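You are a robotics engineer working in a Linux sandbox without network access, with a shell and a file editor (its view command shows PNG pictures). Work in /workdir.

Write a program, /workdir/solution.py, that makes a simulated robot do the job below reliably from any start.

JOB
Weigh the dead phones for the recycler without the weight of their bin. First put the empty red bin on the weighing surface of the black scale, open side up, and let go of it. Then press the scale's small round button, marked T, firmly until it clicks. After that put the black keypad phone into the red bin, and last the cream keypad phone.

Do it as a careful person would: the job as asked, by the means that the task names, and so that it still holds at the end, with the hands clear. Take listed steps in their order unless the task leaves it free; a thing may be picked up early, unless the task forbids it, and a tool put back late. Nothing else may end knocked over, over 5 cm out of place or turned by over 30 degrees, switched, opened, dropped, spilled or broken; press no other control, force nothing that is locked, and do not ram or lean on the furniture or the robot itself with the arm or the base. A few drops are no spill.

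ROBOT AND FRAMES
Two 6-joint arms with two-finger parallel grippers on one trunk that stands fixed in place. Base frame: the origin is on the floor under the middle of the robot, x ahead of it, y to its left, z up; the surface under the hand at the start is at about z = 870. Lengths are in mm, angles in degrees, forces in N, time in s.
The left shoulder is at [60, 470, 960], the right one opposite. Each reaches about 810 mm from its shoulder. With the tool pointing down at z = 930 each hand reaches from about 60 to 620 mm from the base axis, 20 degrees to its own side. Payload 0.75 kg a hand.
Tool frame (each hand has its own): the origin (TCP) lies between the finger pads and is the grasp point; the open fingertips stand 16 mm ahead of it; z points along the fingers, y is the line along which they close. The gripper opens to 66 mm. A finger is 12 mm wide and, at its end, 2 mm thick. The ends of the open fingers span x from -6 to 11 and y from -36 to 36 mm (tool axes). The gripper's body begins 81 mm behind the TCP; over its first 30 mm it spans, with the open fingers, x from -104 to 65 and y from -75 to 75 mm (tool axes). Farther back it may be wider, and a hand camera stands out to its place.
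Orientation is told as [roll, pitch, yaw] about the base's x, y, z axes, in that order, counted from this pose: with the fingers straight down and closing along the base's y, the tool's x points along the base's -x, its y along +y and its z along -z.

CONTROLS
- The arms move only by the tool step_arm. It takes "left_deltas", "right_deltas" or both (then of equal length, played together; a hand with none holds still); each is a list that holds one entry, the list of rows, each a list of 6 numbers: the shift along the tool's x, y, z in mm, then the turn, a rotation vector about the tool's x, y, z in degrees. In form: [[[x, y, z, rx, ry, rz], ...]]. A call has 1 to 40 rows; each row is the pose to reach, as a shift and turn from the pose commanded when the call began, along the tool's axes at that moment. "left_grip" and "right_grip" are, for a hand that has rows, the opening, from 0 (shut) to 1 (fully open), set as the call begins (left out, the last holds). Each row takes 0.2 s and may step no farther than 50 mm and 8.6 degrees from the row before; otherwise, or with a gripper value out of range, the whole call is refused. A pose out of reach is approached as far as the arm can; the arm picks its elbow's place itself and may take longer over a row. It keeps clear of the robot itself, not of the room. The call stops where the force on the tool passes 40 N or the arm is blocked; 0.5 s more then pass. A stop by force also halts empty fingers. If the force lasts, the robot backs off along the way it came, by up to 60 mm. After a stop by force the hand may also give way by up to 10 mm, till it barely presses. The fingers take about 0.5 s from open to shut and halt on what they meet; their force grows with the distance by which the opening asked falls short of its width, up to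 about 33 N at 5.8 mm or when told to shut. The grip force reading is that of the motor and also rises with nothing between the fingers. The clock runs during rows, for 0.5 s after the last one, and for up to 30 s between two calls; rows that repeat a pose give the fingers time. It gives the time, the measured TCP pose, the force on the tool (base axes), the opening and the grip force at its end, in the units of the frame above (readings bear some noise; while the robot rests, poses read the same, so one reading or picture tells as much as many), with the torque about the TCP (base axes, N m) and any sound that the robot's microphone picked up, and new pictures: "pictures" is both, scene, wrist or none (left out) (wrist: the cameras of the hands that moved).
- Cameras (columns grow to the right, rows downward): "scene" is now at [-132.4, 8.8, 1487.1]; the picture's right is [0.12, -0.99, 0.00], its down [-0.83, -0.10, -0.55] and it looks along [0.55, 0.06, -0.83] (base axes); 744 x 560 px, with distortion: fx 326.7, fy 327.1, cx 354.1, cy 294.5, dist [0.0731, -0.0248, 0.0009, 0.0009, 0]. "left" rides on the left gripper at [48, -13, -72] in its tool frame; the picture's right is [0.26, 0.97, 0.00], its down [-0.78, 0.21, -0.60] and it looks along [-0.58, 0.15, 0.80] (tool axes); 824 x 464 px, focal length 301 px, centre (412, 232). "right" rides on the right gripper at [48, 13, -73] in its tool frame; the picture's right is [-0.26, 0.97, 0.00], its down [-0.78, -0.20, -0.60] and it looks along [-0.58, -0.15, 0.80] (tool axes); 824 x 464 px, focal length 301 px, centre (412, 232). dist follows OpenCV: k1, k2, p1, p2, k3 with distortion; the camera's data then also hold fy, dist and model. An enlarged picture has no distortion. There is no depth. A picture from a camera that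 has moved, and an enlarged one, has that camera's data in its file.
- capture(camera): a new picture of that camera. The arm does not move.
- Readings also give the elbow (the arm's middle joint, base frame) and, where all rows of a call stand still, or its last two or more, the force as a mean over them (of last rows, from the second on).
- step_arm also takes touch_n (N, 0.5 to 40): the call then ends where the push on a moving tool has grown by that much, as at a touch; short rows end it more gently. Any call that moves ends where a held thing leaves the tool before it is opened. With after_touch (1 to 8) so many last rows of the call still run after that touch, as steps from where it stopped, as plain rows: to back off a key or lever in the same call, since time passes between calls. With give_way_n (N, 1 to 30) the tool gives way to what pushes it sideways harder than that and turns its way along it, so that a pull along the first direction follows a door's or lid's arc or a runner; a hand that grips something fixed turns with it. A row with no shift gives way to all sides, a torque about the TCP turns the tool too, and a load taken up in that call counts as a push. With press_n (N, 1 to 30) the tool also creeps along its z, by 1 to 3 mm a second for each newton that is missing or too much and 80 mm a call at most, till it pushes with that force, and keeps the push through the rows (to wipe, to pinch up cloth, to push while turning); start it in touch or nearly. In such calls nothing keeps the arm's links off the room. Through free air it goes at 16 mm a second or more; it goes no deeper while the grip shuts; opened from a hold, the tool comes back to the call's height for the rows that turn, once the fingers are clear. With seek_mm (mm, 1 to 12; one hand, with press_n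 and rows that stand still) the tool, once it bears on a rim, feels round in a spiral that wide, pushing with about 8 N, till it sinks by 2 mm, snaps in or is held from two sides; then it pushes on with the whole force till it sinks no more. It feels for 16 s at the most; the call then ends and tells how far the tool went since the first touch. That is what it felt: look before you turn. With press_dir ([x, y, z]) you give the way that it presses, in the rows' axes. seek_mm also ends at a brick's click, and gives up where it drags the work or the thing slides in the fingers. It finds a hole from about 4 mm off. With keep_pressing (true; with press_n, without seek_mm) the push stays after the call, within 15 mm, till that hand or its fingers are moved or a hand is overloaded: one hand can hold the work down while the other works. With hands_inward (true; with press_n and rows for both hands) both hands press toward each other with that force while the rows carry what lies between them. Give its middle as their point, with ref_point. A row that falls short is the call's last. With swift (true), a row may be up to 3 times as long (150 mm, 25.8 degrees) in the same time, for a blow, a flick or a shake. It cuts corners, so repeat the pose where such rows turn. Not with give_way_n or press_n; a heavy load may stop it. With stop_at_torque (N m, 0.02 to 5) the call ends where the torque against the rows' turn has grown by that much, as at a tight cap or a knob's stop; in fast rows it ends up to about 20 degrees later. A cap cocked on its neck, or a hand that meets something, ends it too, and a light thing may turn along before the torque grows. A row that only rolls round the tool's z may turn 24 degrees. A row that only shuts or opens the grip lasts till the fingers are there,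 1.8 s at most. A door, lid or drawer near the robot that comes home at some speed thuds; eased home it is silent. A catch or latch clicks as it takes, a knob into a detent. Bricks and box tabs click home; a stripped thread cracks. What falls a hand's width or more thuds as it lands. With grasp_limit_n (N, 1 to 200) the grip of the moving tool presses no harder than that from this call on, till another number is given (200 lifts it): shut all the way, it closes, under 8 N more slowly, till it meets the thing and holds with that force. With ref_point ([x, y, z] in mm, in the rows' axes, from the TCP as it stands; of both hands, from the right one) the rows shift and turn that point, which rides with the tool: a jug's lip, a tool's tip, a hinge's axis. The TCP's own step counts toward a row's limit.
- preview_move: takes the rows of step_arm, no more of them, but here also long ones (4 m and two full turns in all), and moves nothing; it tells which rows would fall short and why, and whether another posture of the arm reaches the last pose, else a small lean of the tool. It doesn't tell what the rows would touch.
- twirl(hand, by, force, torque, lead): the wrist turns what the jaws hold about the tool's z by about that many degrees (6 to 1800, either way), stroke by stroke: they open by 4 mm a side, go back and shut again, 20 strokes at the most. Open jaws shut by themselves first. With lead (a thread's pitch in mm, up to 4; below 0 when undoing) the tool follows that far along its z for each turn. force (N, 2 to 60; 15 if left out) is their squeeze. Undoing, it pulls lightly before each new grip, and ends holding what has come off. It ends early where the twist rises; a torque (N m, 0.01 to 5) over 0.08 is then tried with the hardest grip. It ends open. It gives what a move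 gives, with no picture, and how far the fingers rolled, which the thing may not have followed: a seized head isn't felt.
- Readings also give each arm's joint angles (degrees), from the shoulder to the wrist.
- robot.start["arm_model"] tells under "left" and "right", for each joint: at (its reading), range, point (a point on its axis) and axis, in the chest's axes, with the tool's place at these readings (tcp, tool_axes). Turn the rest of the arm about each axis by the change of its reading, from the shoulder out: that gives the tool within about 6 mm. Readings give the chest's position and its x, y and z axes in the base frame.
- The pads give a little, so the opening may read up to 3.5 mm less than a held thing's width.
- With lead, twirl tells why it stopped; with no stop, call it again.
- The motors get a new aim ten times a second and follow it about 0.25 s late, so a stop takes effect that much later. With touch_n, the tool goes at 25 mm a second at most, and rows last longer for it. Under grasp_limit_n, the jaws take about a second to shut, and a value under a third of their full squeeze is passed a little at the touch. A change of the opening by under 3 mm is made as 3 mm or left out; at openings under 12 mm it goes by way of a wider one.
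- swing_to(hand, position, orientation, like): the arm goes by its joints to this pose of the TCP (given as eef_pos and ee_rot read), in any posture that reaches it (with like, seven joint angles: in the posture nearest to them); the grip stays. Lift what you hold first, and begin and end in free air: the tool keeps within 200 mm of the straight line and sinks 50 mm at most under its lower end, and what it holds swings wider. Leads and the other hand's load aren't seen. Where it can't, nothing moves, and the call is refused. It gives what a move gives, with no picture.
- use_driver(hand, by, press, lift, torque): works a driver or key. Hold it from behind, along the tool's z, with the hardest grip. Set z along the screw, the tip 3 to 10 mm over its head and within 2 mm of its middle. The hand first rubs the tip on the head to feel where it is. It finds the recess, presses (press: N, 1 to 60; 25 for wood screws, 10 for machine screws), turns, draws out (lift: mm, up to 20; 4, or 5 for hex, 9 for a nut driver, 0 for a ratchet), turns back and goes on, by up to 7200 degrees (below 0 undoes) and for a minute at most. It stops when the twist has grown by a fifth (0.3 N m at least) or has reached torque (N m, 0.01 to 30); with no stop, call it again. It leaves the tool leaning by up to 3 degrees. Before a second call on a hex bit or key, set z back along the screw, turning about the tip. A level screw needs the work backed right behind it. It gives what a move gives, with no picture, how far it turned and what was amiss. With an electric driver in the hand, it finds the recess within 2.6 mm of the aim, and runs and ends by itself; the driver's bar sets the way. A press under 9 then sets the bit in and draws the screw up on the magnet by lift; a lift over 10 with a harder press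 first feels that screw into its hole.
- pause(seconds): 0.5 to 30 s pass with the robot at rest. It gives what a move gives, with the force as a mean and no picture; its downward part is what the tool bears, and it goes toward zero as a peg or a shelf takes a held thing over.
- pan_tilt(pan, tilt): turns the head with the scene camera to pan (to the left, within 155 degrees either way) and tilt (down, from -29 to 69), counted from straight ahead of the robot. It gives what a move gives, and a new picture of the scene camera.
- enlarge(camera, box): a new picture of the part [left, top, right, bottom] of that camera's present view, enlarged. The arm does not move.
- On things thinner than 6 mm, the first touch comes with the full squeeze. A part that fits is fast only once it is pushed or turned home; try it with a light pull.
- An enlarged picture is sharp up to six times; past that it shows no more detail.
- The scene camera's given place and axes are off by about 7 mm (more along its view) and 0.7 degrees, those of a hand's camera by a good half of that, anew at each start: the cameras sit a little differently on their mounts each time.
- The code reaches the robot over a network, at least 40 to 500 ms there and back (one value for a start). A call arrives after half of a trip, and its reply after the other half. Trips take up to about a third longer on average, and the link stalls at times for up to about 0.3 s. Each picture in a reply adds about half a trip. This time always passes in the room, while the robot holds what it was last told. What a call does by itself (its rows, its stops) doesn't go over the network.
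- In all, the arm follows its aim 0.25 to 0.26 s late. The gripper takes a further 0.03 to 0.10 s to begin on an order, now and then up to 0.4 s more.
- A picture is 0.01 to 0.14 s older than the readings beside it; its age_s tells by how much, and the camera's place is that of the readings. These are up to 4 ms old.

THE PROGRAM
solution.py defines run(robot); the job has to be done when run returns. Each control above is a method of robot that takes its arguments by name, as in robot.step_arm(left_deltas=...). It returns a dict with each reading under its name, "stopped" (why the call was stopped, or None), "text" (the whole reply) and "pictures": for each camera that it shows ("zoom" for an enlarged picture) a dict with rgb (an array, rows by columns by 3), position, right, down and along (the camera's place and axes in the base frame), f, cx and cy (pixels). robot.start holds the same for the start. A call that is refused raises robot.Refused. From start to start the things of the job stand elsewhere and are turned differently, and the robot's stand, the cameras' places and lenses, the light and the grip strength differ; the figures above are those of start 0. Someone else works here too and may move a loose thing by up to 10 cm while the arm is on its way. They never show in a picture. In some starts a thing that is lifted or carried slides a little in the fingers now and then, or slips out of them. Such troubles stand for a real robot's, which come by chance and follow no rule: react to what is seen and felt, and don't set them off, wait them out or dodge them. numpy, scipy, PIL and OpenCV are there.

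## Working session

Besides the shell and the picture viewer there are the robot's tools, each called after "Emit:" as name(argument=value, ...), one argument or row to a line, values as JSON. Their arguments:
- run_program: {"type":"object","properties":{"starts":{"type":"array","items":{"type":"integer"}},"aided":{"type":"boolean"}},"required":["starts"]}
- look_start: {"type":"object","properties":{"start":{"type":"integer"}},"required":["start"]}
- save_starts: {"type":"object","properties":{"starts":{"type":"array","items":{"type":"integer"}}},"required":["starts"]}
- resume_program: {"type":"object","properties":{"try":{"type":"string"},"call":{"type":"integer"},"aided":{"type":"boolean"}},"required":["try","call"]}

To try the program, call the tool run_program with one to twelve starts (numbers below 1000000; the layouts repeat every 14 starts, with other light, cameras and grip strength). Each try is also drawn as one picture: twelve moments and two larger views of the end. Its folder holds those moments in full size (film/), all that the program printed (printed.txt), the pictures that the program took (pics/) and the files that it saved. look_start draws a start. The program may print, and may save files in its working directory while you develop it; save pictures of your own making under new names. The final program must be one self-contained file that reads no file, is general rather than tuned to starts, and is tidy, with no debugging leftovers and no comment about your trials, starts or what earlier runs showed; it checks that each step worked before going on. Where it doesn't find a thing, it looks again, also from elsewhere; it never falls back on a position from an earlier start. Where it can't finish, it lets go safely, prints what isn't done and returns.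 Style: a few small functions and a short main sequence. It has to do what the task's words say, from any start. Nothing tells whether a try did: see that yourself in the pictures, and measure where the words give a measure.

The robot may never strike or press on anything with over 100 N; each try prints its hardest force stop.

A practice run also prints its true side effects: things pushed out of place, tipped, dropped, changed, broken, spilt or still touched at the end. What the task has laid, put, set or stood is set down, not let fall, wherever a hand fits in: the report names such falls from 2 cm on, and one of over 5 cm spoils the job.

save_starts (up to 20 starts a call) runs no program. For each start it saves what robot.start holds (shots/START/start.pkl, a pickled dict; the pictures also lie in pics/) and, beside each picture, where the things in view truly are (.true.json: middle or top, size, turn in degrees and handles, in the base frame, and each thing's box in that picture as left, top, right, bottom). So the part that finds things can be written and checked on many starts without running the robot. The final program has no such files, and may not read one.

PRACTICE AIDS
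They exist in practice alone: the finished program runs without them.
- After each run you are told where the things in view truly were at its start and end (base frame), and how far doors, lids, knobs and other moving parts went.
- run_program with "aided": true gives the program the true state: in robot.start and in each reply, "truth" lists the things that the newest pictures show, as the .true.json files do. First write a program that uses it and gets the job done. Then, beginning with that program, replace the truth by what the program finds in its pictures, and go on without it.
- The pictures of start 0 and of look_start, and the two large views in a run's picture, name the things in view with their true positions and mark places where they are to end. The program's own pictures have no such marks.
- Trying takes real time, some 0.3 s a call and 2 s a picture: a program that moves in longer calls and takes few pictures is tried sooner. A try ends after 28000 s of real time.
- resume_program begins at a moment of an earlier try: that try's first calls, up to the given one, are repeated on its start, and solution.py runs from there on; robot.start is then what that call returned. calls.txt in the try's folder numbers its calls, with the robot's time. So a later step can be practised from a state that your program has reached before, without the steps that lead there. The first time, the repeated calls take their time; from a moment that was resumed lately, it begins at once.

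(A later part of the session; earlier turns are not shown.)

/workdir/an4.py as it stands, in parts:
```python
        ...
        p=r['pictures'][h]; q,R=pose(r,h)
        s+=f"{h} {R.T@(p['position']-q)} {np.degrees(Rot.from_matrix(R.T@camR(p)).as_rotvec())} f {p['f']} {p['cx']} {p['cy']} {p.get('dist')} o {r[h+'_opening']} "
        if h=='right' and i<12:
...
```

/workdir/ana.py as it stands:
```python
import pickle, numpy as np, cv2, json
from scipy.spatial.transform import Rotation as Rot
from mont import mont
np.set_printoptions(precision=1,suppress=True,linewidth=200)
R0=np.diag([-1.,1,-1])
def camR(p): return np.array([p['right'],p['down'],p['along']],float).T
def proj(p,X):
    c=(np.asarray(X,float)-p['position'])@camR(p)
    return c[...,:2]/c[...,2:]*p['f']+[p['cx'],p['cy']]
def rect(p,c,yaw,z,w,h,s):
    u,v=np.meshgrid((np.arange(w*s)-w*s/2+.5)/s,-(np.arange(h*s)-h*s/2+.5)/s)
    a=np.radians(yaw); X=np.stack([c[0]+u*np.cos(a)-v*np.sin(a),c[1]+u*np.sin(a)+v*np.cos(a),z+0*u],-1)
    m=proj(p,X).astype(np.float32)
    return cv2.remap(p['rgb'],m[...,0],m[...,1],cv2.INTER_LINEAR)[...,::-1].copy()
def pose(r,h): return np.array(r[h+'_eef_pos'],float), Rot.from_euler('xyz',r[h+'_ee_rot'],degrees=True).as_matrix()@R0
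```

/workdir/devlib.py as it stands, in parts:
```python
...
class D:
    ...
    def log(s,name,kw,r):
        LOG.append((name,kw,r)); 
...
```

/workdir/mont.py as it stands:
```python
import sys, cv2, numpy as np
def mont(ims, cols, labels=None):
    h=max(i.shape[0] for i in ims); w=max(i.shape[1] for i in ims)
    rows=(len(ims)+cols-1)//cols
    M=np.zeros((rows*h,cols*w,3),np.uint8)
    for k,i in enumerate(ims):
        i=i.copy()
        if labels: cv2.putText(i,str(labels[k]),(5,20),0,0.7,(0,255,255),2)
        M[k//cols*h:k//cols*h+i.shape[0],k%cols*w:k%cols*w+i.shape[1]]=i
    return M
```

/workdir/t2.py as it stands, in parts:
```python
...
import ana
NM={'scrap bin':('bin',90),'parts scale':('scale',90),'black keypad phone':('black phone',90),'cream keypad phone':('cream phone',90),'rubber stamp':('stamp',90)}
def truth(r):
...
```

```bash
cd /workdir && mkdir -p old && cp src/*.py t1.py t2.py old/ && cat > src/a_model.py <<'EOF'
"""Put the red bin on the scale, tare it, then put the black and the cream phone in the bin.

Lengths are in mm, angles in degrees and poses 4x4 matrices. The head camera surveys the counter;
near each target the hand camera measures how far the hand really is from where its motors report it.
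The hand frame has its origin between the fingertips, z up the fingers and y along their closing line.
"""
from dataclasses import dataclass, replace

import cv2
import numpy as np
from numpy.linalg import inv, norm
from scipy.optimize import differential_evolution
from scipy.spatial.transform import Rotation

UP = np.array([0.0, 0.0, 1.0])
COUNTER_Z = 870.0
OVERHEAD_Z = COUNTER_Z + 135

# Extent along the thing's own x, y and z, radius of its corners, and how far its foot is set in.
SHAPES = {
    "bin": (150, 200, 90, 10, 3),
    "scale": (220, 170, 18, 20, 5),
    "display": (24, 60, 0, 0, 0),
    "black phone": (108, 47, 14, 9, 2),
    "cream phone": (90, 36, 12, 8, 2),
    "stamp": (40, 56, 78, 18, 0),
    "cabinet": (160, 392, 296, 2, 0),
}
# Marks on top faces: middle x and y, then extent along x and y.
MARKS = {"scale": (-86, 0, 24, 60), "cream phone": (19.5, 0, 38, 29.5)}
# Points of the scale in its own frame, whose x points away from the display.
DISPLAY = np.array([-86.0, 0.0, 18.0])
BUTTON = np.array([-86.0, -55.0, 21.0])
SEAT = np.array([22.0, 0.0, 18.0])
BIN_WALL = 3.0

# The robot's tool frame and its wrist joint in the hand frame.
TOOL = np.array([[-1.0, 0, 0, 4.5], [0, 1, 0, 0], [0, 0, -1, 16], [0, 0, 0, 1]])
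WRIST = np.array([4.5, 0.0, 216.0])
UPPER_ARM, FOREARM, REACH = 306.0, 300.0, 592.0
FULL_OPENING = 66.0
# How far each joint trails its aim through friction, either way, and through sag.
FRICTION = np.array([0.2, 1.25, 0.8, 0.3, 0.5, 0.27])
SAG = np.array([0.0, -0.8, 0.0, 0.0, -0.1, 0.0])


class Trouble(Exception):
    """A step did not work and has to be tried anew."""


# ---------------------------------------------------------------- geometry

def frame(x=0, y=0, z=0, yaw=0, pitch=0, roll=0):
    """The pose with these coordinates; arrays give arrays of poses."""
    values = np.stack(np.broadcast_arrays(x, y, z, yaw, pitch, roll), axis=-1)
    pose = np.zeros(values.shape[:-1] + (4, 4))
    turns = Rotation.from_euler("ZYX", values[..., 3:].reshape(-1, 3), degrees=True)
    pose[..., :3, :3] = turns.as_matrix().reshape(values.shape[:-1] + (3, 3))
    pose[..., :3, 3], pose[..., 3, 3] = values[..., :3], 1
    return pose


def coordinates(pose):
    return np.r_[pose[:3, 3], Rotation.from_matrix(pose[:3, :3]).as_euler("ZYX", degrees=True)]


def apply(pose, points):
    return points @ pose[..., :3, :3].swapaxes(-1, -2) + pose[..., None, :3, 3]


def turn(vectors):
    return Rotation.from_rotvec(vectors.reshape(-1, 3), degrees=True).as_matrix().reshape(vectors.shape + (3,))


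def turn_of(pose):
    return Rotation.from_matrix(pose[..., :3, :3]).as_rotvec(degrees=True)


def wrap(angle, period=360.0):
    return (angle + period / 2) % period - period / 2


def heading(vector):
    return np.degrees(np.arctan2(vector[..., 1], vector[..., 0]))


def unit(vector):
    return vector / (norm(vector, axis=-1, keepdims=True) + 1e-9)


def sine(angle):
    return np.abs(np.sin(np.radians(angle)))


def outline(length, width, radius, spacing=3.0):
    """Points round a rounded rectangle in the plane z = 0, and their outward normals."""
    points, normals = [], []
    corners = np.array([[1, -1, 0], [1, 1, 0], [-1, 1, 0], [-1, -1, 0]]) * [length / 2 - radius, width / 2 - radius, 0]
    for side in range(4):
        first, last = corners[side], corners[(side + 1) % 4]
        count = max(2, int(norm(last - first) / spacing))
        angles = np.r_[np.zeros(count), np.linspace(0, 90, int(1.5 * radius / spacing) + 2)[1:-1]] + 90 * side
        middles = np.linspace(first, last, count)[np.minimum(np.arange(len(angles)), count - 1)]
        normals.append(frame(yaw=angles)[:, :3, 0])
        points.append(middles + radius * normals[-1])
    return np.vstack(points), np.vstack(normals)


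@dataclass
class Thing:
    """A known shape standing upright, with the middle of its foot at place."""
    name: str
    place: np.ndarray
    yaw: float = 0.0
    face_up: bool = True

    @property
    def size(self):
        return np.array(SHAPES[self.name][:3], float)

    @property
    def pose(self):
        return frame(*self.place, self.yaw)

    @property
    def mark(self):
        return MARKS.get(self.name) if self.face_up else None

    def world(self, points):
        return points @ self.pose[:3, :3].T + self.place

    def local(self, points):
        return (points - self.place) @ self.pose[:3, :3]

    def shell(self):
        """Points round the foot and round the top, in the thing's own frame."""
        length, width, height, radius, inset = SHAPES[self.name]
        ring, normals = outline(length, width, radius, max(length, width) / 8)
        return np.vstack([ring - inset * normals, ring + height * UP])

    def outside(self, points):
        """How far points lie outside the footprint; below zero they lie within it."""
        radius, local = SHAPES[self.name][3], self.local(points)
        along, across = (np.abs(local[..., k]) - (self.size[k] / 2 - radius) for k in (0, 1))
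        return beyond(along, across) - radius

    def gap(self, points, hollow=False):
        """Clearance of points from the body, or from within its walls; height counts double."""
        beside = -self.outside(points) - BIN_WALL if hollow else self.outside(points)
        return beyond(beside, 2 * (points[..., 2] - self.place[2] - self.size[2]))


def beyond(first, second):
    """Signed distance from a corner, given the signed distances from its two faces."""
    return (np.sqrt(np.maximum(first, 0) ** 2 + np.maximum(second, 0) ** 2)
            + np.minimum(np.maximum(first, second), 0))


def block(near, far):
    """Eight corners of a tapered block, from two sections (z, x from, x to, y from, y to)."""
    return np.array([[s[1 + i], s[3 + j], s[0]] for s in (near, far) for i in (0, 1) for j in (0, 1)], float)


def finger_blocks(opening):
    sections = [(0, -5.5, 5.5, 0, 1.5), (49, -17, 26, 4, 22), (64, -24, 32, 5, 26), (88, -16, 25, 6, 26)]
    blocks = [block(*pair) + [0, opening / 2, 0] for pair in zip(sections, sections[1:])]
    return blocks + [part * [1, -1, 1] for part in blocks]


def body_blocks(side):
    """The slide, the two cameras and the wrist; side is 1 for the left hand and -1 for the right."""
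    return [block((88, -16, 25, -75, 75), (115, -26, 35, -75, 75)),
            block((85, -58, -33, 2, 24), (108, -61, -15, 2, 24)) * [1, -side, 1],
            block((108, 64, 115, -22, 22), (151, 34, 117, -22, 22)),
            block((115, -26, 41, -30, 30), (246, -32, 41, -34, 34))]


def edge_points(blocks, spacing=22.0):
    pairs = [(i, i | bit) for i in range(8) for bit in (1, 2, 4) if not i & bit]
    points = [np.linspace(part[i], part[j], 2 + int(norm(part[i] - part[j]) / spacing))
              for part in blocks for i, j in pairs]
    return np.unique(np.vstack(points), axis=0)


EOF
cat > src/b_vision.py <<'EOF'
# ---------------------------------------------------------------- vision

@dataclass
class View:
    """An undistorted picture with its camera's pose and a mask of the pixels to trust."""
    rgb: np.ndarray
    pose: np.ndarray
    focal: float
    centre: np.ndarray
    clear: np.ndarray

    @classmethod
    def of(cls, picture, balance):
        rgb = cv2.GaussianBlur(np.float32(picture["rgb"] * balance), (0, 0), 0.8)
        pose = frame(*picture["position"])
        pose[:3, :3] = Rotation.from_matrix(np.transpose([picture[k] for k in ("right", "down", "along")])).as_matrix()
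        return cls(rgb, pose, picture["f"], np.array([picture["cx"], picture["cy"]]) - 0.5, np.ones_like(rgb[..., 0]))

    @property
    def eye(self):
        return self.pose[:3, 3]

    def pixels(self, points):
        seen = (points - self.eye) @ self.pose[:3, :3]
        return np.clip(seen[..., :2] / np.maximum(seen[..., 2:], 0.5) * self.focal + self.centre, -3e4, 3e4)

    def without(self, bodies, margin=4):
        """The same view, with the pixels covered by these convex bodies no longer trusted."""
        clear = self.clear.copy()
        for points in bodies:
            points = points[(points - self.eye) @ self.pose[:3, 2] > 1]
            if len(points) > 2:
                hull = cv2.convexHull(np.int32(self.pixels(points)))
                cv2.fillConvexPoly(clear, hull, 0)
                cv2.polylines(clear, [hull], True, 0, 2 * margin)
        return replace(self, clear=clear)


def sample(image, pixels):
    return cv2.remap(np.float32(image), np.float32(pixels), None, cv2.INTER_LINEAR)


def white_balance(picture):
    """Channel gains that make the greater part of a picture grey."""
    logs = np.log(picture["rgb"][::4, ::4].reshape(-1, 3) + 4.0)
    return np.exp(-np.median(logs - logs.mean(axis=1, keepdims=True), axis=0))


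def colour_mix(name):
    """Weights of red, green and blue under which the named thing is brighter than its surroundings."""
    mixes = {"bin": (1, -1, 0), "cabinet": (-1, 0, 1), "cream phone": (0, 2, -1), "display": (0, 1, 0)}
    return np.array(mixes.get(name, (-0.8, -0.2, 0)))


def tone(rgb, name):
    """A map in which the named thing stands out."""
    logs = np.log(rgb + 8)
    if name == "stamp":
        return np.clip((logs @ [0, 1, -1] - 0.15) / 0.15, 0, 1) * (logs @ [1, -1, 0] > 0.1)
    level = logs @ colour_mix(name)
    if name == "bin":
        return np.clip((level - 0.45) / 0.3, 0, 1)
    if name == "cabinet":
        bars = np.float32(np.clip((level - 0.3) / 0.2, 0, 1))
        return cv2.morphologyEx(bars, cv2.MORPH_CLOSE, np.ones((rgb.shape[1] // 9 | 1,) * 2))
    return level


def template(thing, eye, cell):
    """How a thing looks when the picture is spread on the plane of its top, and where that counts."""
    top = thing.place + thing.size[2] * UP
    shell = thing.world(thing.shell())
    spread = eye + (shell - eye) * (top[2] - eye[2]) / (shell[:, 2:] - eye[2]) - top
    if thing.name == "cream phone":
        spread = spread[len(spread) // 2:]
    border = 12 if thing.size[0] < 120 else 24
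    half = int((np.abs(spread[:, :2]).max() + border) / cell) + 1

    def drawn(points):
        image = np.zeros((2 * half + 1,) * 2, np.uint8)
        return cv2.fillConvexPoly(image, cv2.convexHull(np.int32((points[:, :2] / cell + half) * 16)), 1, shift=4)

    values = np.float32(drawn(spread))
    support = cv2.distanceTransform(1 - drawn(spread), cv2.DIST_L2, 3) <= border / cell
    if thing.mark:
        ring = outline(*thing.mark[2:], 0)[0] + [*thing.mark[:2], 0]
        values[drawn(thing.world(ring) - thing.place) > 0] = -0.3 if thing.name == "scale" else -1.5
    return values * support, np.float32(support)


def search(view, guess, reach, turns):
    """The best match within reach of a guess, turned by one of turns, and its correlation."""
    cell = max(1.5, reach / 90, guess.size[:2].max() / 60)
    half = int((reach + guess.size[:2].max()) / cell)
    offsets = np.stack(np.meshgrid(*[np.arange(-half, half + 1) * cell] * 2, [0.0]), -1)[:, :, 0]
    pixels = view.pixels(guess.place + guess.size[2] * UP + offsets)
    known = np.float32(sample(view.clear, pixels) > 0.99)
    image = sample(tone(view.rgb, guess.name), pixels) * known
    best = (guess, -1.0)
    for angle in turns:
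        thing = replace(guess, yaw=guess.yaw + angle)
        values, support = template(thing, view.eye, cell)
        pairs = [(known, support), (image, support), (image ** 2, support),
                 (known, values), (known, values ** 2), (image, values)]
        count, *sums = (cv2.filter2D(a, -1, b / support.sum(), borderType=cv2.BORDER_CONSTANT) for a, b in pairs)
        count = np.maximum(count, 0.02)
        mean, square, want, want_square, product = (total / count for total in sums)
        spread = (np.abs(square - mean ** 2) + 0.01) * (np.abs(want_square - want ** 2) + 0.02)
        score = (product - mean * want) / np.sqrt(spread) * np.minimum(1, count / 0.5) ** 0.5
        score[np.abs(offsets).max(axis=-1) > reach] = -1
        peak = np.unravel_index(score.argmax(), score.shape)
        if score[peak] > best[1]:
            best = (replace(thing, place=guess.place + offsets[peak]), float(score[peak]))
    return best


def thing_edges(thing, eye):
    """Points on a thing's visible edges, the edges' directions, and the way its tone falls across them."""
    length, width, height, radius, inset = SHAPES[thing.name]
    points, normals = outline(length, width, radius)
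    sight = thing.local(eye) - points - height * UP
    facing = np.sum(sight * normals, axis=1, keepdims=True)
    foot = (facing * height > inset * sight[:, 2:]) & (thing.name != "cream phone")
    bevel = 2.0 if "phone" in thing.name or thing.name == "scale" else 0.0
    grazing = unit(sight[:, 2:] * normals + np.where(facing > 0, 0.6 * sight[:, 2:], -facing) * UP)
    points = points + np.where(foot, -inset * normals, height * UP + bevel * (grazing - normals - UP))
    if thing.mark:
        ring, outward = outline(*thing.mark[2:], 0, 1.5)
        points, normals = np.vstack([points, ring + [*thing.mark[:2], height]]), np.vstack([normals, -outward])
    normals = thing.world(normals) - thing.place
    return thing.world(points), np.cross(UP, normals), normals


def fingertip_edges(opening):
    """The same for the outline of both fingertips, in the hand frame."""
    corners = np.array([(-10.1, 13.1, 26), (-5.3, 0.3, 0), (5.2, 0.2, 0), (13.6, 2.4, 26)]) + [0, opening / 2, 0]
    points = np.vstack([np.linspace(a, b, 16)[2:-2] for a, b in zip(corners, corners[1:])])
    along = np.repeat(unit(np.diff(corners, axis=0)), 12, axis=0)
    outward = np.repeat([[-1.0, 0, -0.5], [0, -1.0, 0], [0.5, -1.0, 0]], 12, axis=0)
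    return [np.vstack([part, part * [1, -1, 1]]) for part in (points, along, outward)]


def edge_normals(view, points, along, outward):
    pixels = view.pixels(points)
    normals = unit(view.pixels(points + 0.1 * along) - pixels)[:, ::-1] * [1, -1]
    return normals * np.sign(np.sum(normals * (view.pixels(points + 0.1 * outward) - pixels), axis=1, keepdims=True))


def edge_offsets(view, name, pixels, normals, span):
    """Offset and weight of the nearest fitting edge across each pixel, and whether that pixel is seen."""
    steps = np.arange(-span - 1, span + 1.25, 0.5)
    lines = pixels[:, None] + steps[:, None] * normals[:, None]
    rgb, trusted = sample(view.rgb, lines), sample(view.clear, lines) > 0.99
    profile = rgb @ colour_mix(name) / (rgb.mean(axis=(1, 2))[:, None] + 10)
    fall = (profile[:, :-4] - profile[:, 4:]) * (trusted[:, :-4] & trusted[:, 4:])
    seen, steps = trusted[:, np.abs(steps) <= 2].all(axis=1), steps[2:-2]
    peak = np.clip((fall * np.exp(-0.5 * (steps / span) ** 2)).argmax(axis=1), 1, len(steps) - 2)
    before, strength, after = (fall[np.arange(len(peak)), peak + k] for k in (-1, 0, 1))
    nudge = np.clip(0.25 * (after - before) / np.maximum(2 * strength - before - after, 1e-3), -0.75, 0.75)
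    return steps[peak] + nudge, np.clip(strength / 0.15 - 0.3, 0, 1) * seen, seen


def align(view, name, edges, pivot, leeway, spans=(16, 10, 6, 4, 3, 3)):
    """The motion that lays edges on the picture, and the share of them that then fit.

    leeway holds the likely size of each of the motion's coordinates in the pivot's frame.
    """
    points, along, outward = edges
    change = np.zeros(6)

    def motion(by):
        return pivot @ frame(*(by * leeway).T) @ inv(pivot)

    for span in spans:
        moved = apply(motion(change), points)
        pixels, normals = view.pixels(moved), edge_normals(view, moved, along, outward)
        offsets, weight, seen = edge_offsets(view, name, pixels, normals, span)
        slopes = np.sum((view.pixels(apply(motion(change + 0.01 * np.eye(6)), points)) - pixels) * normals, -1) / 0.01
        step = np.zeros(6)
        for _ in range(5):
            miss = offsets - step @ slopes
            weighted = slopes * weight / (1 + (miss / (0.25 * span)) ** 2) ** 2 / 6
            step = np.linalg.solve(weighted @ slopes.T + np.eye(6), weighted @ offsets - change)
        change += step
    return motion(change), np.sum((np.abs(miss) < 1.5) & (weight > 0.3)) / max(seen.sum(), 30)


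def mounting(view, opening):
    """The hand camera's pose in the hand frame as its own fingertips show it, and how well they fit."""
    edges = fingertip_edges(opening)
    normals = edge_normals(view, *edges)
    shifts = np.stack(np.meshgrid(*[np.arange(-12, 12.1, 0.8)] * 3), -1).reshape(-1, 1, 3)
    pixels, grey = view.pixels(edges[0] + shifts), np.log(view.rgb.mean(axis=2) + 15)
    rise = sample(grey, pixels + 2 * normals) - sample(grey, pixels - 2 * normals)
    view = replace(view, pose=frame(*-shifts[np.clip(rise, -0.1, 0.5).mean(axis=1).argmax(), 0]) @ view.pose)
    motion, fitting = align(view, "fingers", edges, frame(), [2, 2, 2, 0.3, 0.3, 0.3], (4, 3, 3))
    return inv(motion) @ view.pose, fitting


def displacement(view, thing, reach, leeway):
    """The motion from where a thing is expected to where the view shows it, its match and its fit."""
    rough, score = search(view, thing, reach, range(-12, 13, 3))
    motion, fitting = align(view, thing.name, thing_edges(rough, view.eye), rough.pose, leeway)
    return motion @ rough.pose @ inv(thing.pose), score, fitting


def locate(view, guess, reach, turns):
    """A thing as the view shows it at the guess's height, and how well it matches."""
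    thing, score = search(view, guess, reach, turns)
    if thing.name == "stamp":
        return thing, score
    motion, score, _ = displacement(view, thing, 20, [8, 8, 12, 4, 1, 1])
    seen = coordinates(motion @ thing.pose)
    sight = seen[:3] - view.eye
    return replace(thing, place=view.eye + sight * (guess.place[2] - view.eye[2]) / sight[2], yaw=seen[3]), score


EOF
cat > t1.py <<'EOF'
import pickle,json,time,glob
from mont import mont
exec(compile(''.join(open(f).read() for f in sorted(glob.glob('src/*.py'))),'all','exec'))
np.set_printoptions(precision=1,suppress=True,linewidth=200)
NM={'scrap bin':('bin',90),'parts scale':('scale',90),'black keypad phone':('black phone',90),'cream keypad phone':('cream phone',90),'rubber stamp':('stamp',90)}
def truth(r):
    T={}
    for t in r['truth'] if 'truth' in r else r['things']:
        if t['name'] in NM:
            n,o=NM[t['name']]; T[n]=Thing(n,np.array([*t['centre'][:2],t['foot_top_z'][0]]),t['yaw']+o)
    return T
def draw(view,things,motion=np.eye(4),gain=1):
    im=np.uint8(np.clip(view.rgb*gain,0,255))[...,::-1].copy()
    im[view.clear==0]//=2
    for t in things:
        for p in view.pixels(apply(motion,thing_edges(t,view.eye)[0])): cv2.circle(im,tuple(np.int32(p*16)),12,(0,255,0),-1,cv2.LINE_AA,4)
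    return im
def readpose(r,h):
    return frame(*r[h+'_eef_pos'],*r[h+'_ee_rot'][::-1])@frame(-4.5,0,-16)
S=[15,16,18,19,21,22,23]
def logs(): return {s:pickle.load(open(f'runs/004_start{s}/log.pkl','rb')) for s in S}
EOF
cat > t5.py <<'EOF'
from t1 import *
LG=logs()
V={s:View.of(LG[s][4][2]['pictures']['zoom'],white_balance(LG[s][3][2]['pictures']['scene'])) for s in S}
TT={s:{**truth(LG[s][0][2]),**truth(LG[s][4][2])} for s in S}
for n in ['bin','scale','black phone','cream phone']:
  sh=SHAPES[n]
  for inset in [0,2,4,6,8]:
    SHAPES[n]=sh[:4]+(inset,); o=[]
    for s in S:
        t=TT[s][n]; m,sc,f=displacement(V[s],t,30,[10,10,20,4,1,1]); o.append([*(coordinates(m@t.pose)-coordinates(t.pose))[[2,4,5]],f])
    o=np.array(o); print(n,inset,'z',o[:,0],'fit',o[:,3].mean().round(3),'tilt',np.abs(o[:,1:3]).mean().round(2))
    if n=='cream phone': break
  SHAPES[n]=sh
EOF
python t5.py
```

```text
bin 0 z [ -9.5 -16.1  -6.  -10.3 -16.8 -32.4   2.6] fit 0.999 tilt 0.44
bin 2 z [ -4.3 -11.7  -5.3  -5.7 -11.5 -27.9   7.8] fit 1.0 tilt 0.39
bin 4 z [  0.9  -6.9  -4.3  -0.8  -6.3 -23.   13. ] fit 0.991 tilt 0.38
bin 6 z [  6.   -2.1  -3.4   4.   -0.9 -18.5  17.4] fit 0.97 tilt 0.34
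bin 8 z [  9.9   2.6  -2.7   8.9   4.9 -13.9  20.1] fit 0.946 tilt 0.32
scale 0 z [ -2.4  -7.5  -4.5  -3.1 -14.7 -23.9   9.3] fit 0.97 tilt 0.28
scale 2 z [ -2.2  -6.7  -4.2  -2.7  -9.4 -23.7   9.7] fit 0.977 tilt 0.29
scale 4 z [ -2.3  -6.9  -3.8  -2.5  -9.1 -23.2   9.9] fit 0.955 tilt 0.29
scale 6 z [ -2.4  -7.   -4.   -2.5  -9.1 -23.5   9.8] fit 0.861 tilt 0.29
scale 8 z [ -2.5  -7.   -3.9  -2.5  -9.1 -23.2   9.9] fit 0.89 tilt 0.3
black phone 0 z [-2.7 -5.7 -4.1 -2.7 -3.6 -3.1  2.5] fit 0.903 tilt 0.14
black phone 2 z [ 1.7 -1.1  0.5  3.3 -1.8 -4.1  5.7] fit 0.973 tilt 0.13
black phone 4 z [5.  3.3 3.  6.4 1.9 0.9 4.7] fit 0.964 tilt 0.12
black phone 6 z [5.3 4.6 4.6 5.  3.  0.3 5.2] fit 0.749 tilt 0.08
black phone 8 z [4.9 3.9 1.9 4.6 4.7 2.6 6.8] fit 0.672 tilt 0.05
cream phone 0 z [ -1.   -3.9  -5.6  -4.3  -7.2 -16.3   2. ] fit 0.991 tilt 0.13
```

```bash
cd /workdir && python - <<'EOF'
s=open('src/a_model.py').read()
s=s.replace('"bin": (150, 200, 90, 10, 3)','"bin": (150, 200, 90, 10, 3.5)').replace('"scale": (220, 170, 18, 20, 5)','"scale": (220, 170, 18, 20, 2)')
s=s.replace('"stamp": (40, 56, 78, 18, 0),','"stamp": (36, 64, 78, 6, 0),')
s=s.replace('''    "cabinet": (160, 392, 296, 2, 0),
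''','''    "cabinet": (160, 392, 296, 2, 0),
    "counter": (2000, 2000, 0, 0, 0),
''')
s=s.replace('UPPER_ARM, FOREARM, REACH = 306.0, 300.0, 592.0','UPPER_ARM, FOREARM = 306.0, 300.0\n# How far the wrist may get from the shoulder in a plan, and in a move.\nEASY_REACH, FULL_REACH = 586.0, 594.0')
s=s.replace('''def turn(vectors):
    return Rotation.from_rotvec(vectors.reshape(-1, 3), degrees=True).as_matrix().reshape(vectors.shape + (3,))
''','''def nudged(pose, shift, twist=(0, 0, 0)):
    """The pose shifted, and turned about its own origin by a rotation vector, both in base axes."""
    turns = Rotation.from_rotvec(np.reshape(twist, (-1, 3)), degrees=True).as_matrix().reshape(np.shape(twist) + (3,))
    result = pose + frame(*np.moveaxis(shift, -1, 0)) - np.eye(4)
    result[..., :3, :3] = turns @ pose[..., :3, :3]
    return result
''')
open('src/a_model.py','w').write(s)
s=open('src/b_vision.py').read()
s=s.replace('''    if thing.name == "cream phone":
        spread = spread[len(spread) // 2:]
''','''    if thing.name == "cream phone":
        spread = spread[len(spread) // 2:]
    if thing.name == "stamp":
        spread[len(spread) // 2:] *= 0.3
''')
s=s.replace('''    """A thing as the view shows it at the guess's height, and how well it matches."""
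    thing, score = search(view, guess, reach, turns)
    if thing.name == "stamp":
        return thing, score
    motion, score, _ = displacement(view, thing, 20, [8, 8, 12, 4, 1, 1])
    seen = coordinates(motion @ thing.pose)
    sight = seen[:3] - view.eye
    return replace(thing, place=view.eye + sight * (guess.place[2] - view.eye[2]) / sight[2], yaw=seen[3]), score
''','''    """A thing as the view shows it at the guess's height, how well it matches, and how far off the camera is."""
    thing, score = search(view, guess, reach, turns)
    if thing.name == "stamp":
        return *search(view, thing, 20, range(-12, 13, 4)), np.zeros(3)
    motion, score, _ = displacement(view, thing, 20, [8, 8, 15, 4, 1, 1])
    seen = coordinates(motion @ thing.pose)
    shift = (seen[:3] - view.eye) * (guess.place[2] - seen[2]) / (seen[2] - view.eye[2])
    return replace(thing, place=seen[:3] + shift, yaw=seen[3]), score, shift
''')
s+='''class Scene:
    """What the cameras have found on the counter."""
    TURNS = {"bin": range(0, 180, 15), "cabinet": range(-24, 25, 8), "scale": range(-45, 46, 15), "stamp": [0],
             "black phone": range(0, 180, 15), "cream phone": range(0, 360, 15)}
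    LEAST_MATCH = {"cabinet": 0.45, "stamp": 0.45}

    def __init__(self, robot):
        self.robot, self.things, self.stowed, self.head_shift = robot, {}, {}, None
        self.counter = Thing("counter", COUNTER_Z * UP)

    def __getitem__(self, name):
        if name not in self.things:
            raise Trouble(f"the {name} is not to be seen")
        return self.things[name]

    def others(self, *names):
        return [thing for name, thing in self.things.items() if name not in names]

    def head_view(self, pan):
        wide = self.robot.pan_tilt(pan=pan, tilt=46)["pictures"]["scene"]
        box = np.array([-0.68, -0.56, 0.68, 0.46]) * wide["f"] + [wide["cx"], wide["cy"]] * 2
        box = np.clip(box, 0, wide["rgb"].shape[1::-1] * 2).astype(int).tolist()
        return View.of(self.robot.enlarge(camera="scene", box=box)["pictures"]["zoom"], white_balance(wide))

    def find(self, view, name):
        """Look where the thing last was, then everywhere; gives the camera's error, or None if it is not seen."""
        if name not in ("bin", "stamp"):
            front = ["bin"] if name in ("cabinet", "scale") else ["bin", "cabinet", "scale", "stamp"]
            view = view.without([thing.world(thing.shell()) for thing in self.others() if thing.name in front], 2)
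        anywhere = Thing(name, np.array([480.0, 0.0, COUNTER_Z]))
        tries = [(anywhere, 400, self.TURNS[name])]
        if name in self.things:
            tries.insert(0, (self.things[name], 20, [0]))
        if name == "cream phone":
            tries.append((replace(anywhere, face_up=False), 400, self.TURNS["black phone"]))
        found = []
        for attempt in tries:
            found.append(locate(view, *attempt))
            if found[-1][1] > 0.7:
                break
        thing, score, shift = max(found, key=lambda result: result[1])
        if score < self.LEAST_MATCH.get(name, 0.55):
            return None
        if name == "bin" and "scale" in self.things:
            scale = self["scale"]
            height = COUNTER_Z + scale.size[2] * (scale.outside(thing.place) < 25)
            thing, _, shift = locate(view, replace(thing, place=np.r_[thing.place[:2], height]), 40, [0])
        self.things[name] = thing
        return shift

    def survey(self, *needed):
        """Find everything with the head camera, turning the head as long as something needed is not seen."""
        missing = {"bin", "cabinet", "scale", *needed}
        for pan in (2, -14, 18):
            view = self.head_view(pan)
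            if self.head_shift is None:
                self.find(view, "bin")
                self.head_shift = self.find(view, "scale")
            if self.head_shift is not None:
                view = replace(view, pose=nudged(view.pose, self.head_shift))
            missing -= {name for name in self.TURNS if name not in self.stowed and self.find(view, name) is not None}
            if not missing:
                return


'''
open('src/b_vision.py','w').write(s)
EOF
cat > t5.py <<'EOF'
from t1 import *
LG=logs()
class Fake:
    def __init__(s,L): s.L=L; s.n=0
    def pan_tilt(s,**k): s.n+=1; return s.L[3][2]
    def enlarge(s,**k): return s.L[4][2]
ims=[]
for s in S:
    L=LG[s]; TT={**truth(L[0][2]),**truth(L[4][2])}
    f=Fake(L); sc=Scene(f); t0=time.time(); sc.survey('black phone','cream phone'); t1=time.time(); sc.survey(); o=[]
    for n,t in sc.things.items():
        if n in TT: o.append(f'{n[:5]} {(t.place-TT[n].place)[:2]} {wrap(t.yaw-TT[n].yaw,180):.1f}')
        else: o.append(f"cab {sc['scale'].local(t.place)[:2]} {t.yaw-sc['scale'].yaw:.1f}")
    print(s,f.n,f'{t1-t0:.1f} {time.time()-t1:.1f}',' | '.join(o))
    v=sc.head_view(2); v=replace(v,pose=nudged(v.pose,sc.head_shift))
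    ims.append(draw(v,sc.others())[20:480,40:700])
cv2.imwrite('v/a.jpg',mont(ims[1:],3))
EOF
python t5.py
```

```text
15 2 2.7 1.6 bin [ 2.8 -3.5] -0.4 | scale [-0.7 -2.3] -1.0 | cab [259.6 -15.5] -0.6 | stamp [-0.2 -1.9] 11.0 | black [-490.8 -144.7] 65.3 | cream [-342.5 -236. ] -47.3
16 2 2.6 2.0 bin [-12.6  -1.2] -0.2 | scale [-11.   -1.2] 0.5 | cab [292.3  31.7] 1.8 | black [-11.3  -0.2] -0.1 | cream [-253.1 -146.9] 46.2
18 2 2.6 1.9 bin [-10.5  -1.1] 0.0 | scale [-9.6 -0.4] -0.4 | cab [260.5  -1.4] -0.0 | stamp [-4.1 -3.9] 5.0 | black [-9.6 -0.9] -0.1 | cream [-197.7 -295.7] -12.4
19 2 2.2 1.1 bin [1.5 0.2] 0.4 | scale [3.1 1.6] 0.2 | cab [227.1 -10.5] 17.4 | stamp [ 6.3 -0.6] 1.0 | black [2.6 1. ] 0.3 | cream [1.  1.8] 0.3
21 2 2.2 0.9 bin [-4.7  5.4] 0.5 | scale [-5.3  5.6] 0.6 | cab [260.3 -33.1] 0.1 | stamp [1.1 4.4] 6.0 | black [-7.3  7.4] 1.0 | cream [-4.8  5.8] -0.3
22 2 2.5 1.6 bin [-17.1   9.5] -0.0 | scale [-15.2   8.9] 0.1 | cab [297.   28.1] 0.2 | stamp [-10.7   6.3] 11.0 | black [-15.9   9.3] 0.2 | cream [   4.7 -137.2] -1.4
23 2 2.3 1.1 bin [13.   6.9] -0.1 | scale [13.5  7.5] -0.3 | cab [265.5 -20.9] -0.5 | black [13.1  6.4] -0.9 | cream [12.2  6.9] -0.2
```

View /workdir/v/a.jpg

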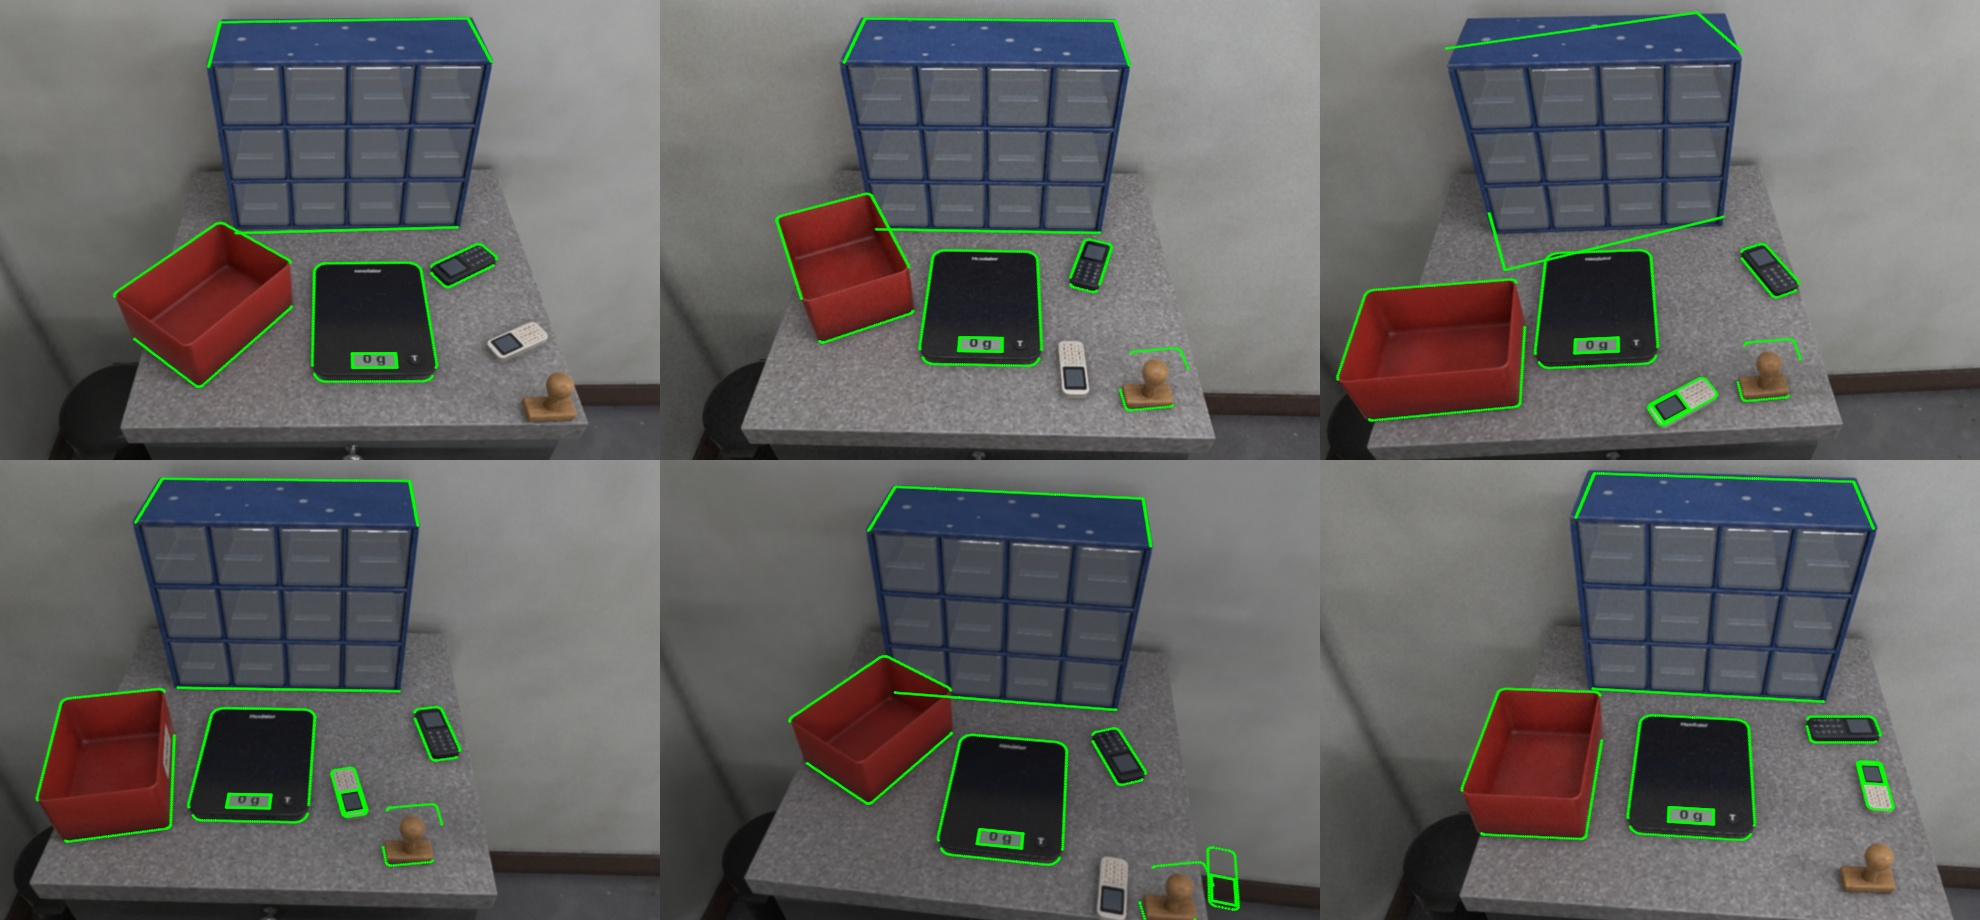

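```bash
cd /workdir && python - <<'EOF'
s=open('src/b_vision.py').read()
s=s.replace("sample(tone(view.rgb, guess.name), pixels) * known","sample(tone(view.rgb * view.clear[..., None], guess.name), pixels) * known")
s=s.replace('def search(view, guess, reach, turns):\n    """The best match within reach of a guess, turned by one of turns, and its correlation."""\n    cell = max(1.5, reach / 90, guess.size[:2].max() / 60)','def search(view, guess, reach, turns):\n    """The best match within reach of a guess, turned by one of turns, and its correlation."""\n    cell = max(1.5, reach / 130, guess.size[:2].max() / 60)')
s=s.replace("np.minimum(1, count / 0.5) ** 0.5","np.minimum(1, count / (0.5 if reach < 100 else 0.9)) ** 0.5")
i=s.index('def locate('); j=s.index('class Scene')
s=s[:i]+'''def locate(view, guess, reach, turns):
    """A thing as the view shows it at the guess's height, how sure that is, and how far off the camera is."""
    thing, _ = search(view, guess, reach, turns)
    if thing.name == "stamp":
        return *search(view, thing, 20, range(-12, 13, 4)), np.zeros(3)
    motion, score, fitting = displacement(view, thing, 20, [8, 8, 15, 4, 1, 1])
    print('   ', thing.name, thing.place, round(score,2), round(fitting,2))
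    seen = coordinates(motion @ thing.pose)
    shift = (seen[:3] - view.eye) * (guess.place[2] - seen[2]) / (seen[2] - view.eye[2])
    return replace(thing, place=seen[:3] + shift, yaw=seen[3]), score * fitting, shift


'''+s[j:]
open('src/b_vision.py','w').write(s)
EOF
cat > t7.py <<'EOF'
from t1 import *
LG=logs()
for s in S:
    L=LG[s]; v=View.of(L[4][2]['pictures']['zoom'],white_balance(L[3][2]['pictures']['scene'])); print(s)
    for n in ['bin','scale','cabinet','stamp','black phone','cream phone']:
        g=Thing(n,np.array([480.,0,870])); t,sc,sh=locate(v,g,360,Scene.TURNS[n])
        if n=='stamp': print('    stamp',round(sc,2))
        v=v.without([t.world(t.shell())],2)
    for n in ['stamp','black phone','cream phone']:
        g=Thing(n,np.array([480.,0,870])); t,sc,sh=locate(v,g,360,Scene.TURNS[n])
        if n=='stamp': print('    stamp',round(sc,2))
    locate(v,replace(g,face_up=False),360,Scene.TURNS['bin'])
EOF
time python t7.py | awk '/^[0-9]/{printf "\n%s:",$0;next}{gsub(/ +/," ");gsub(/ 870\. ?/,"");gsub(/ phone/,"");printf "%s |",$0}'
```

```text
15: bin [510. 233.3] 0.85 1.0 | scale [461.7 47.7] 0.84 0.94 | cabinet [617.2 32.7] 0.5 0.21 | stamp 0.71 | black [ 291.7 -321.2] 0.64 0.49 | cream [ 488.3 -152.3] 0.78 0.99 | stamp 0.0 | black [ 607.4 -202.2] 0.72 1.0 | cream [164.3 290.8] 0.56 0.21 | cream [264. 299.1] 0.49 0.38 |
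16: bin [416.7 190.] 0.84 0.98 | scale [428.7 -29.3] 0.82 0.99 | cabinet [617.2 6.5] 0.49 0.16 | stamp 0.55 | black [ 543.7 -180.] 0.75 1.0 | cream [ 391.4 -240.9] 0.79 0.98 | stamp 0.0 | black [ 294.5 -357.2] 0.61 0.45 | cream [308.3 285.2] 0.6 0.31 | cream [275.1 260.3] 0.54 0.49 |
18: bin [490. 233.3] 0.86 1.0 | scale [450.7 36.7] 0.84 0.98 | cabinet [610.7 32.7] 0.51 0.22 | stamp 0.71 | black [ 277.8 -312.9] 0.63 0.5 | cream [338.8 -91.4] 0.79 1.0 | stamp 0.01 | black [266.8 351.7] 0.63 0.44 | cream [ 485.5 -135.7] 0.66 0.38 | cream [ 250.2 -210.5] 0.59 0.52 |
19: bin [333.3 290.] 0.87 0.99 | scale [447. 106.3] 0.85 0.98 | cabinet [604.1 84.9] 0.5 0.21 | stamp 0.71 | black [ 532.6 -155.1] 0.75 1.0 | cream [280.6 -22.2] 0.8 1.0 | stamp 0.0 | black [ 311.1 -271.4] 0.63 0.48 | cream [186.5 318.5] 0.61 0.12 | cream [ 269.5 -174.5] 0.61 0.57 |
21: bin [406.7 320.] 0.83 1.0 | scale [450.7 139.3] 0.82 0.98 | cabinet [708.7 104.5] 0.71 0.86 | stamp 0.71 | black [ 518.8 -135.7] 0.76 1.0 | cream [394.2 0.] 0.77 1.0 | stamp 0.01 | black [ 275.1 -240.9] 0.64 0.49 | cream [ 283.4 -188.3] 0.61 0.3 | cream [ 252.9 -141.2] 0.55 0.49 |
22: bin [483.3 190.] 0.79 0.98 | scale [395.7 3.7] 0.77 0.99 | cabinet [649.9 6.5] 0.69 0.71 | stamp 0.52 | black [ 471.7 -163.4] 0.75 0.81 | cream [ 247.4 -132.9] 0.7 0.92 | stamp 0.2 | black [288.9 346.2] 0.56 0.35 | cream [300. 324.] 0.6 0.19 | cream [ 197.5 -193.8] 0.61 0.84 |
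23: bin [420. 173.3] 0.9 1.0 | scale [436. -36.7] 0.86 0.99 | cabinet [604.1 -45.7] 0.51 0.09 | stamp 0.45 | black [ 535.4 -274.2] 0.74 0.95 | cream [ 419.1 -301.8] 0.8 0.99 | stamp 0.06 | black [ 136.6 -343.4] 0.66 0.69 | cream [ 266.8 -346.2] 0.6 0.3 | cream [ 214.2 -296.3] 0.56 0.5 |
real	0m35.512s
user	0m34.983s
sys	0m0.780s
```

```bash
cd /workdir && cat > t8.py <<'EOF'
from t1 import *
LG=logs(); ims=[]
for s in [15,19,23]:
    L=LG[s]; v=View.of(L[4][2]['pictures']['zoom'],white_balance(L[3][2]['pictures']['scene'])); T=truth(L[0][2])
    v=v.without([t.world(t.shell()) for t in T.values() if t.name in('bin','scale')],2)
    lv=np.log(v.rgb+8)@[-1,0,1]
    ims+= [cv2.cvtColor(np.uint8(np.clip(x,0,1)*255),cv2.COLOR_GRAY2BGR)[::2,::2] for x in (lv+.2,tone(v.rgb*v.clear[...,None],'cabinet'),tone(v.rgb,'stamp'))]
cv2.imwrite('v/a.jpg',mont(ims,3))
EOF
python t8.py
```

```text
(no output)
```

View /workdir/v/a.jpg

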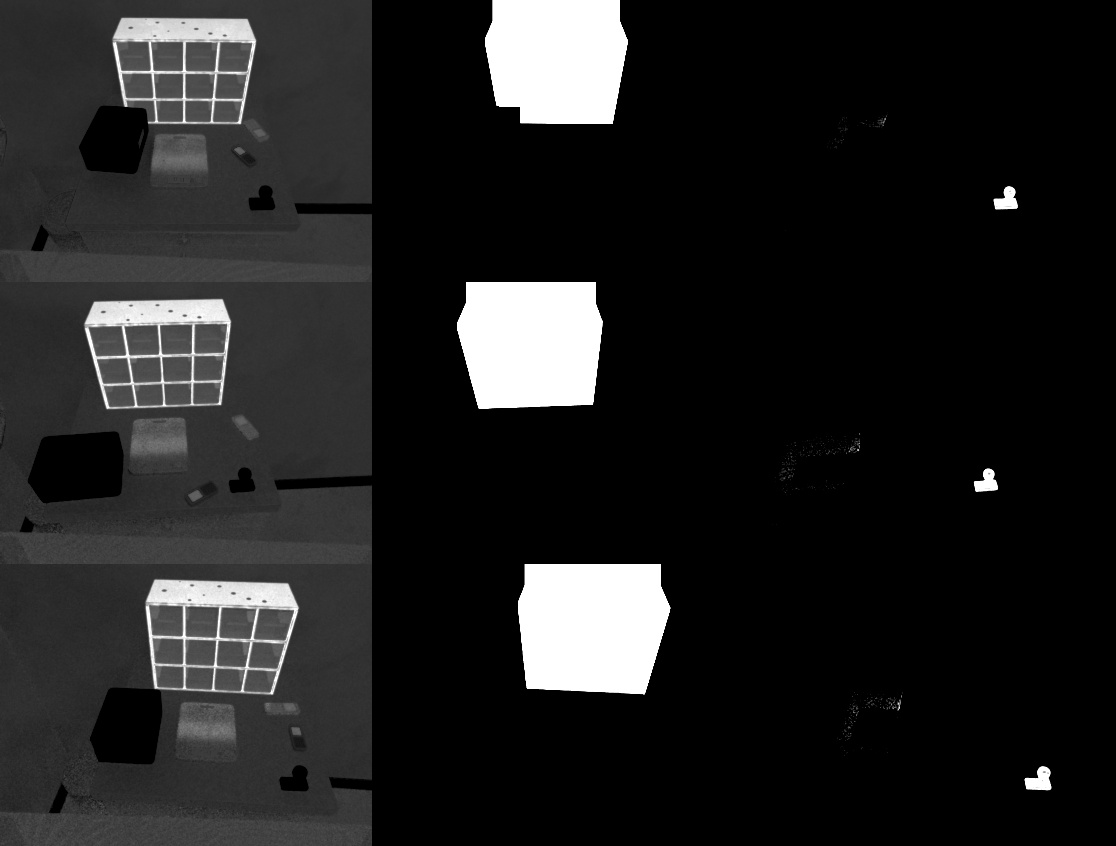

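```bash
cd /workdir && python - <<'EOF'
s=open('src/b_vision.py').read()
s=s.replace('''        bars = np.float32(np.clip((level - 0.3) / 0.2, 0, 1))
        return cv2.morphologyEx(bars, cv2.MORPH_CLOSE, np.ones((rgb.shape[1] // 9 | 1,) * 2))
''','''        span = rgb.shape[1] // 9 | 1
        bars = np.pad(np.float32(np.clip((level - 0.35) / 0.2, 0, 1)), span)
        return cv2.morphologyEx(bars, cv2.MORPH_CLOSE, np.ones((span, span)))[span:-span, span:-span]
''')
s=s.replace("half = int((reach + guess.size[:2].max()) / cell)","half = int((reach + 0.8 * guess.size[:2].max() + guess.size[2]) / cell)")
open('src/b_vision.py','w').write(s)
EOF
cat > t7.py <<'EOF'
from t1 import *
LG=logs(); ims=[]
for s in S:
    L=LG[s]; v=View.of(L[4][2]['pictures']['zoom'],white_balance(L[3][2]['pictures']['scene'])); print(s)
    for n in ['bin','scale','cabinet']:
        g=Thing(n,np.array([480.,0,870])); t,sc,sh=locate(v,g,360,Scene.TURNS[n])
        if n=='scale': v=replace(v,pose=nudged(v.pose,sh))
        v=v.without([t.world(t.shell())],2)
    G=np.stack(np.meshgrid(np.arange(150,-600,-2.),np.arange(400,-400,-2.),[0.],indexing='ij'),-1)[:,:,0]
    im=np.uint8(np.clip(sample(v.rgb,v.pixels(t.world(G)))*1.3,0,255))[...,::-1].copy()
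    cv2.rectangle(im,(200-135,75-40),(200+135,75+240),(0,255,0),1); cv2.rectangle(im,(200-98,75-40),(200+98,75+40),(0,255,255),1)
    ims.append(im)
cv2.imwrite('v/a.jpg',mont(ims,4,S))
EOF
time python t7.py | awk '/^[0-9]/{printf "\n%s:",$0;next}{gsub(/ +/," ");gsub(/ 870\. ?/,"");gsub(/ phone/,"");printf "%s |",$0}'
```

```text
15: bin [510. 233.3] 0.85 1.0 | scale [461.7 47.7] 0.84 0.94 | cabinet [728.3 39.2] 0.88 0.85 |
16: bin [416.7 190.] 0.84 0.98 | scale [428.7 -29.3] 0.82 0.99 | cabinet [721.7 13.1] 0.86 0.86 |
18: bin [490. 233.3] 0.86 1.0 | scale [450.7 36.7] 0.84 0.98 | cabinet [708.7 39.2] 0.86 0.86 |
19: bin [333.3 290.] 0.87 0.99 | scale [447. 106.3] 0.85 0.98 | cabinet [715.2 111.1] 0.83 0.86 |
21: bin [406.7 320.] 0.83 1.0 | scale [450.7 139.3] 0.82 0.98 | cabinet [708.7 104.5] 0.85 0.86 |
22: bin [483.3 190.] 0.79 0.98 | scale [395.7 3.7] 0.77 0.99 | cabinet [682.5 6.5] 0.84 0.84 |
23: bin [420. 173.3] 0.9 1.0 | scale [436. -36.7] 0.86 0.99 | cabinet [708.7 -71.9] 0.84 0.86 |
real	0m11.032s
user	0m10.864s
sys	0m0.375s
```

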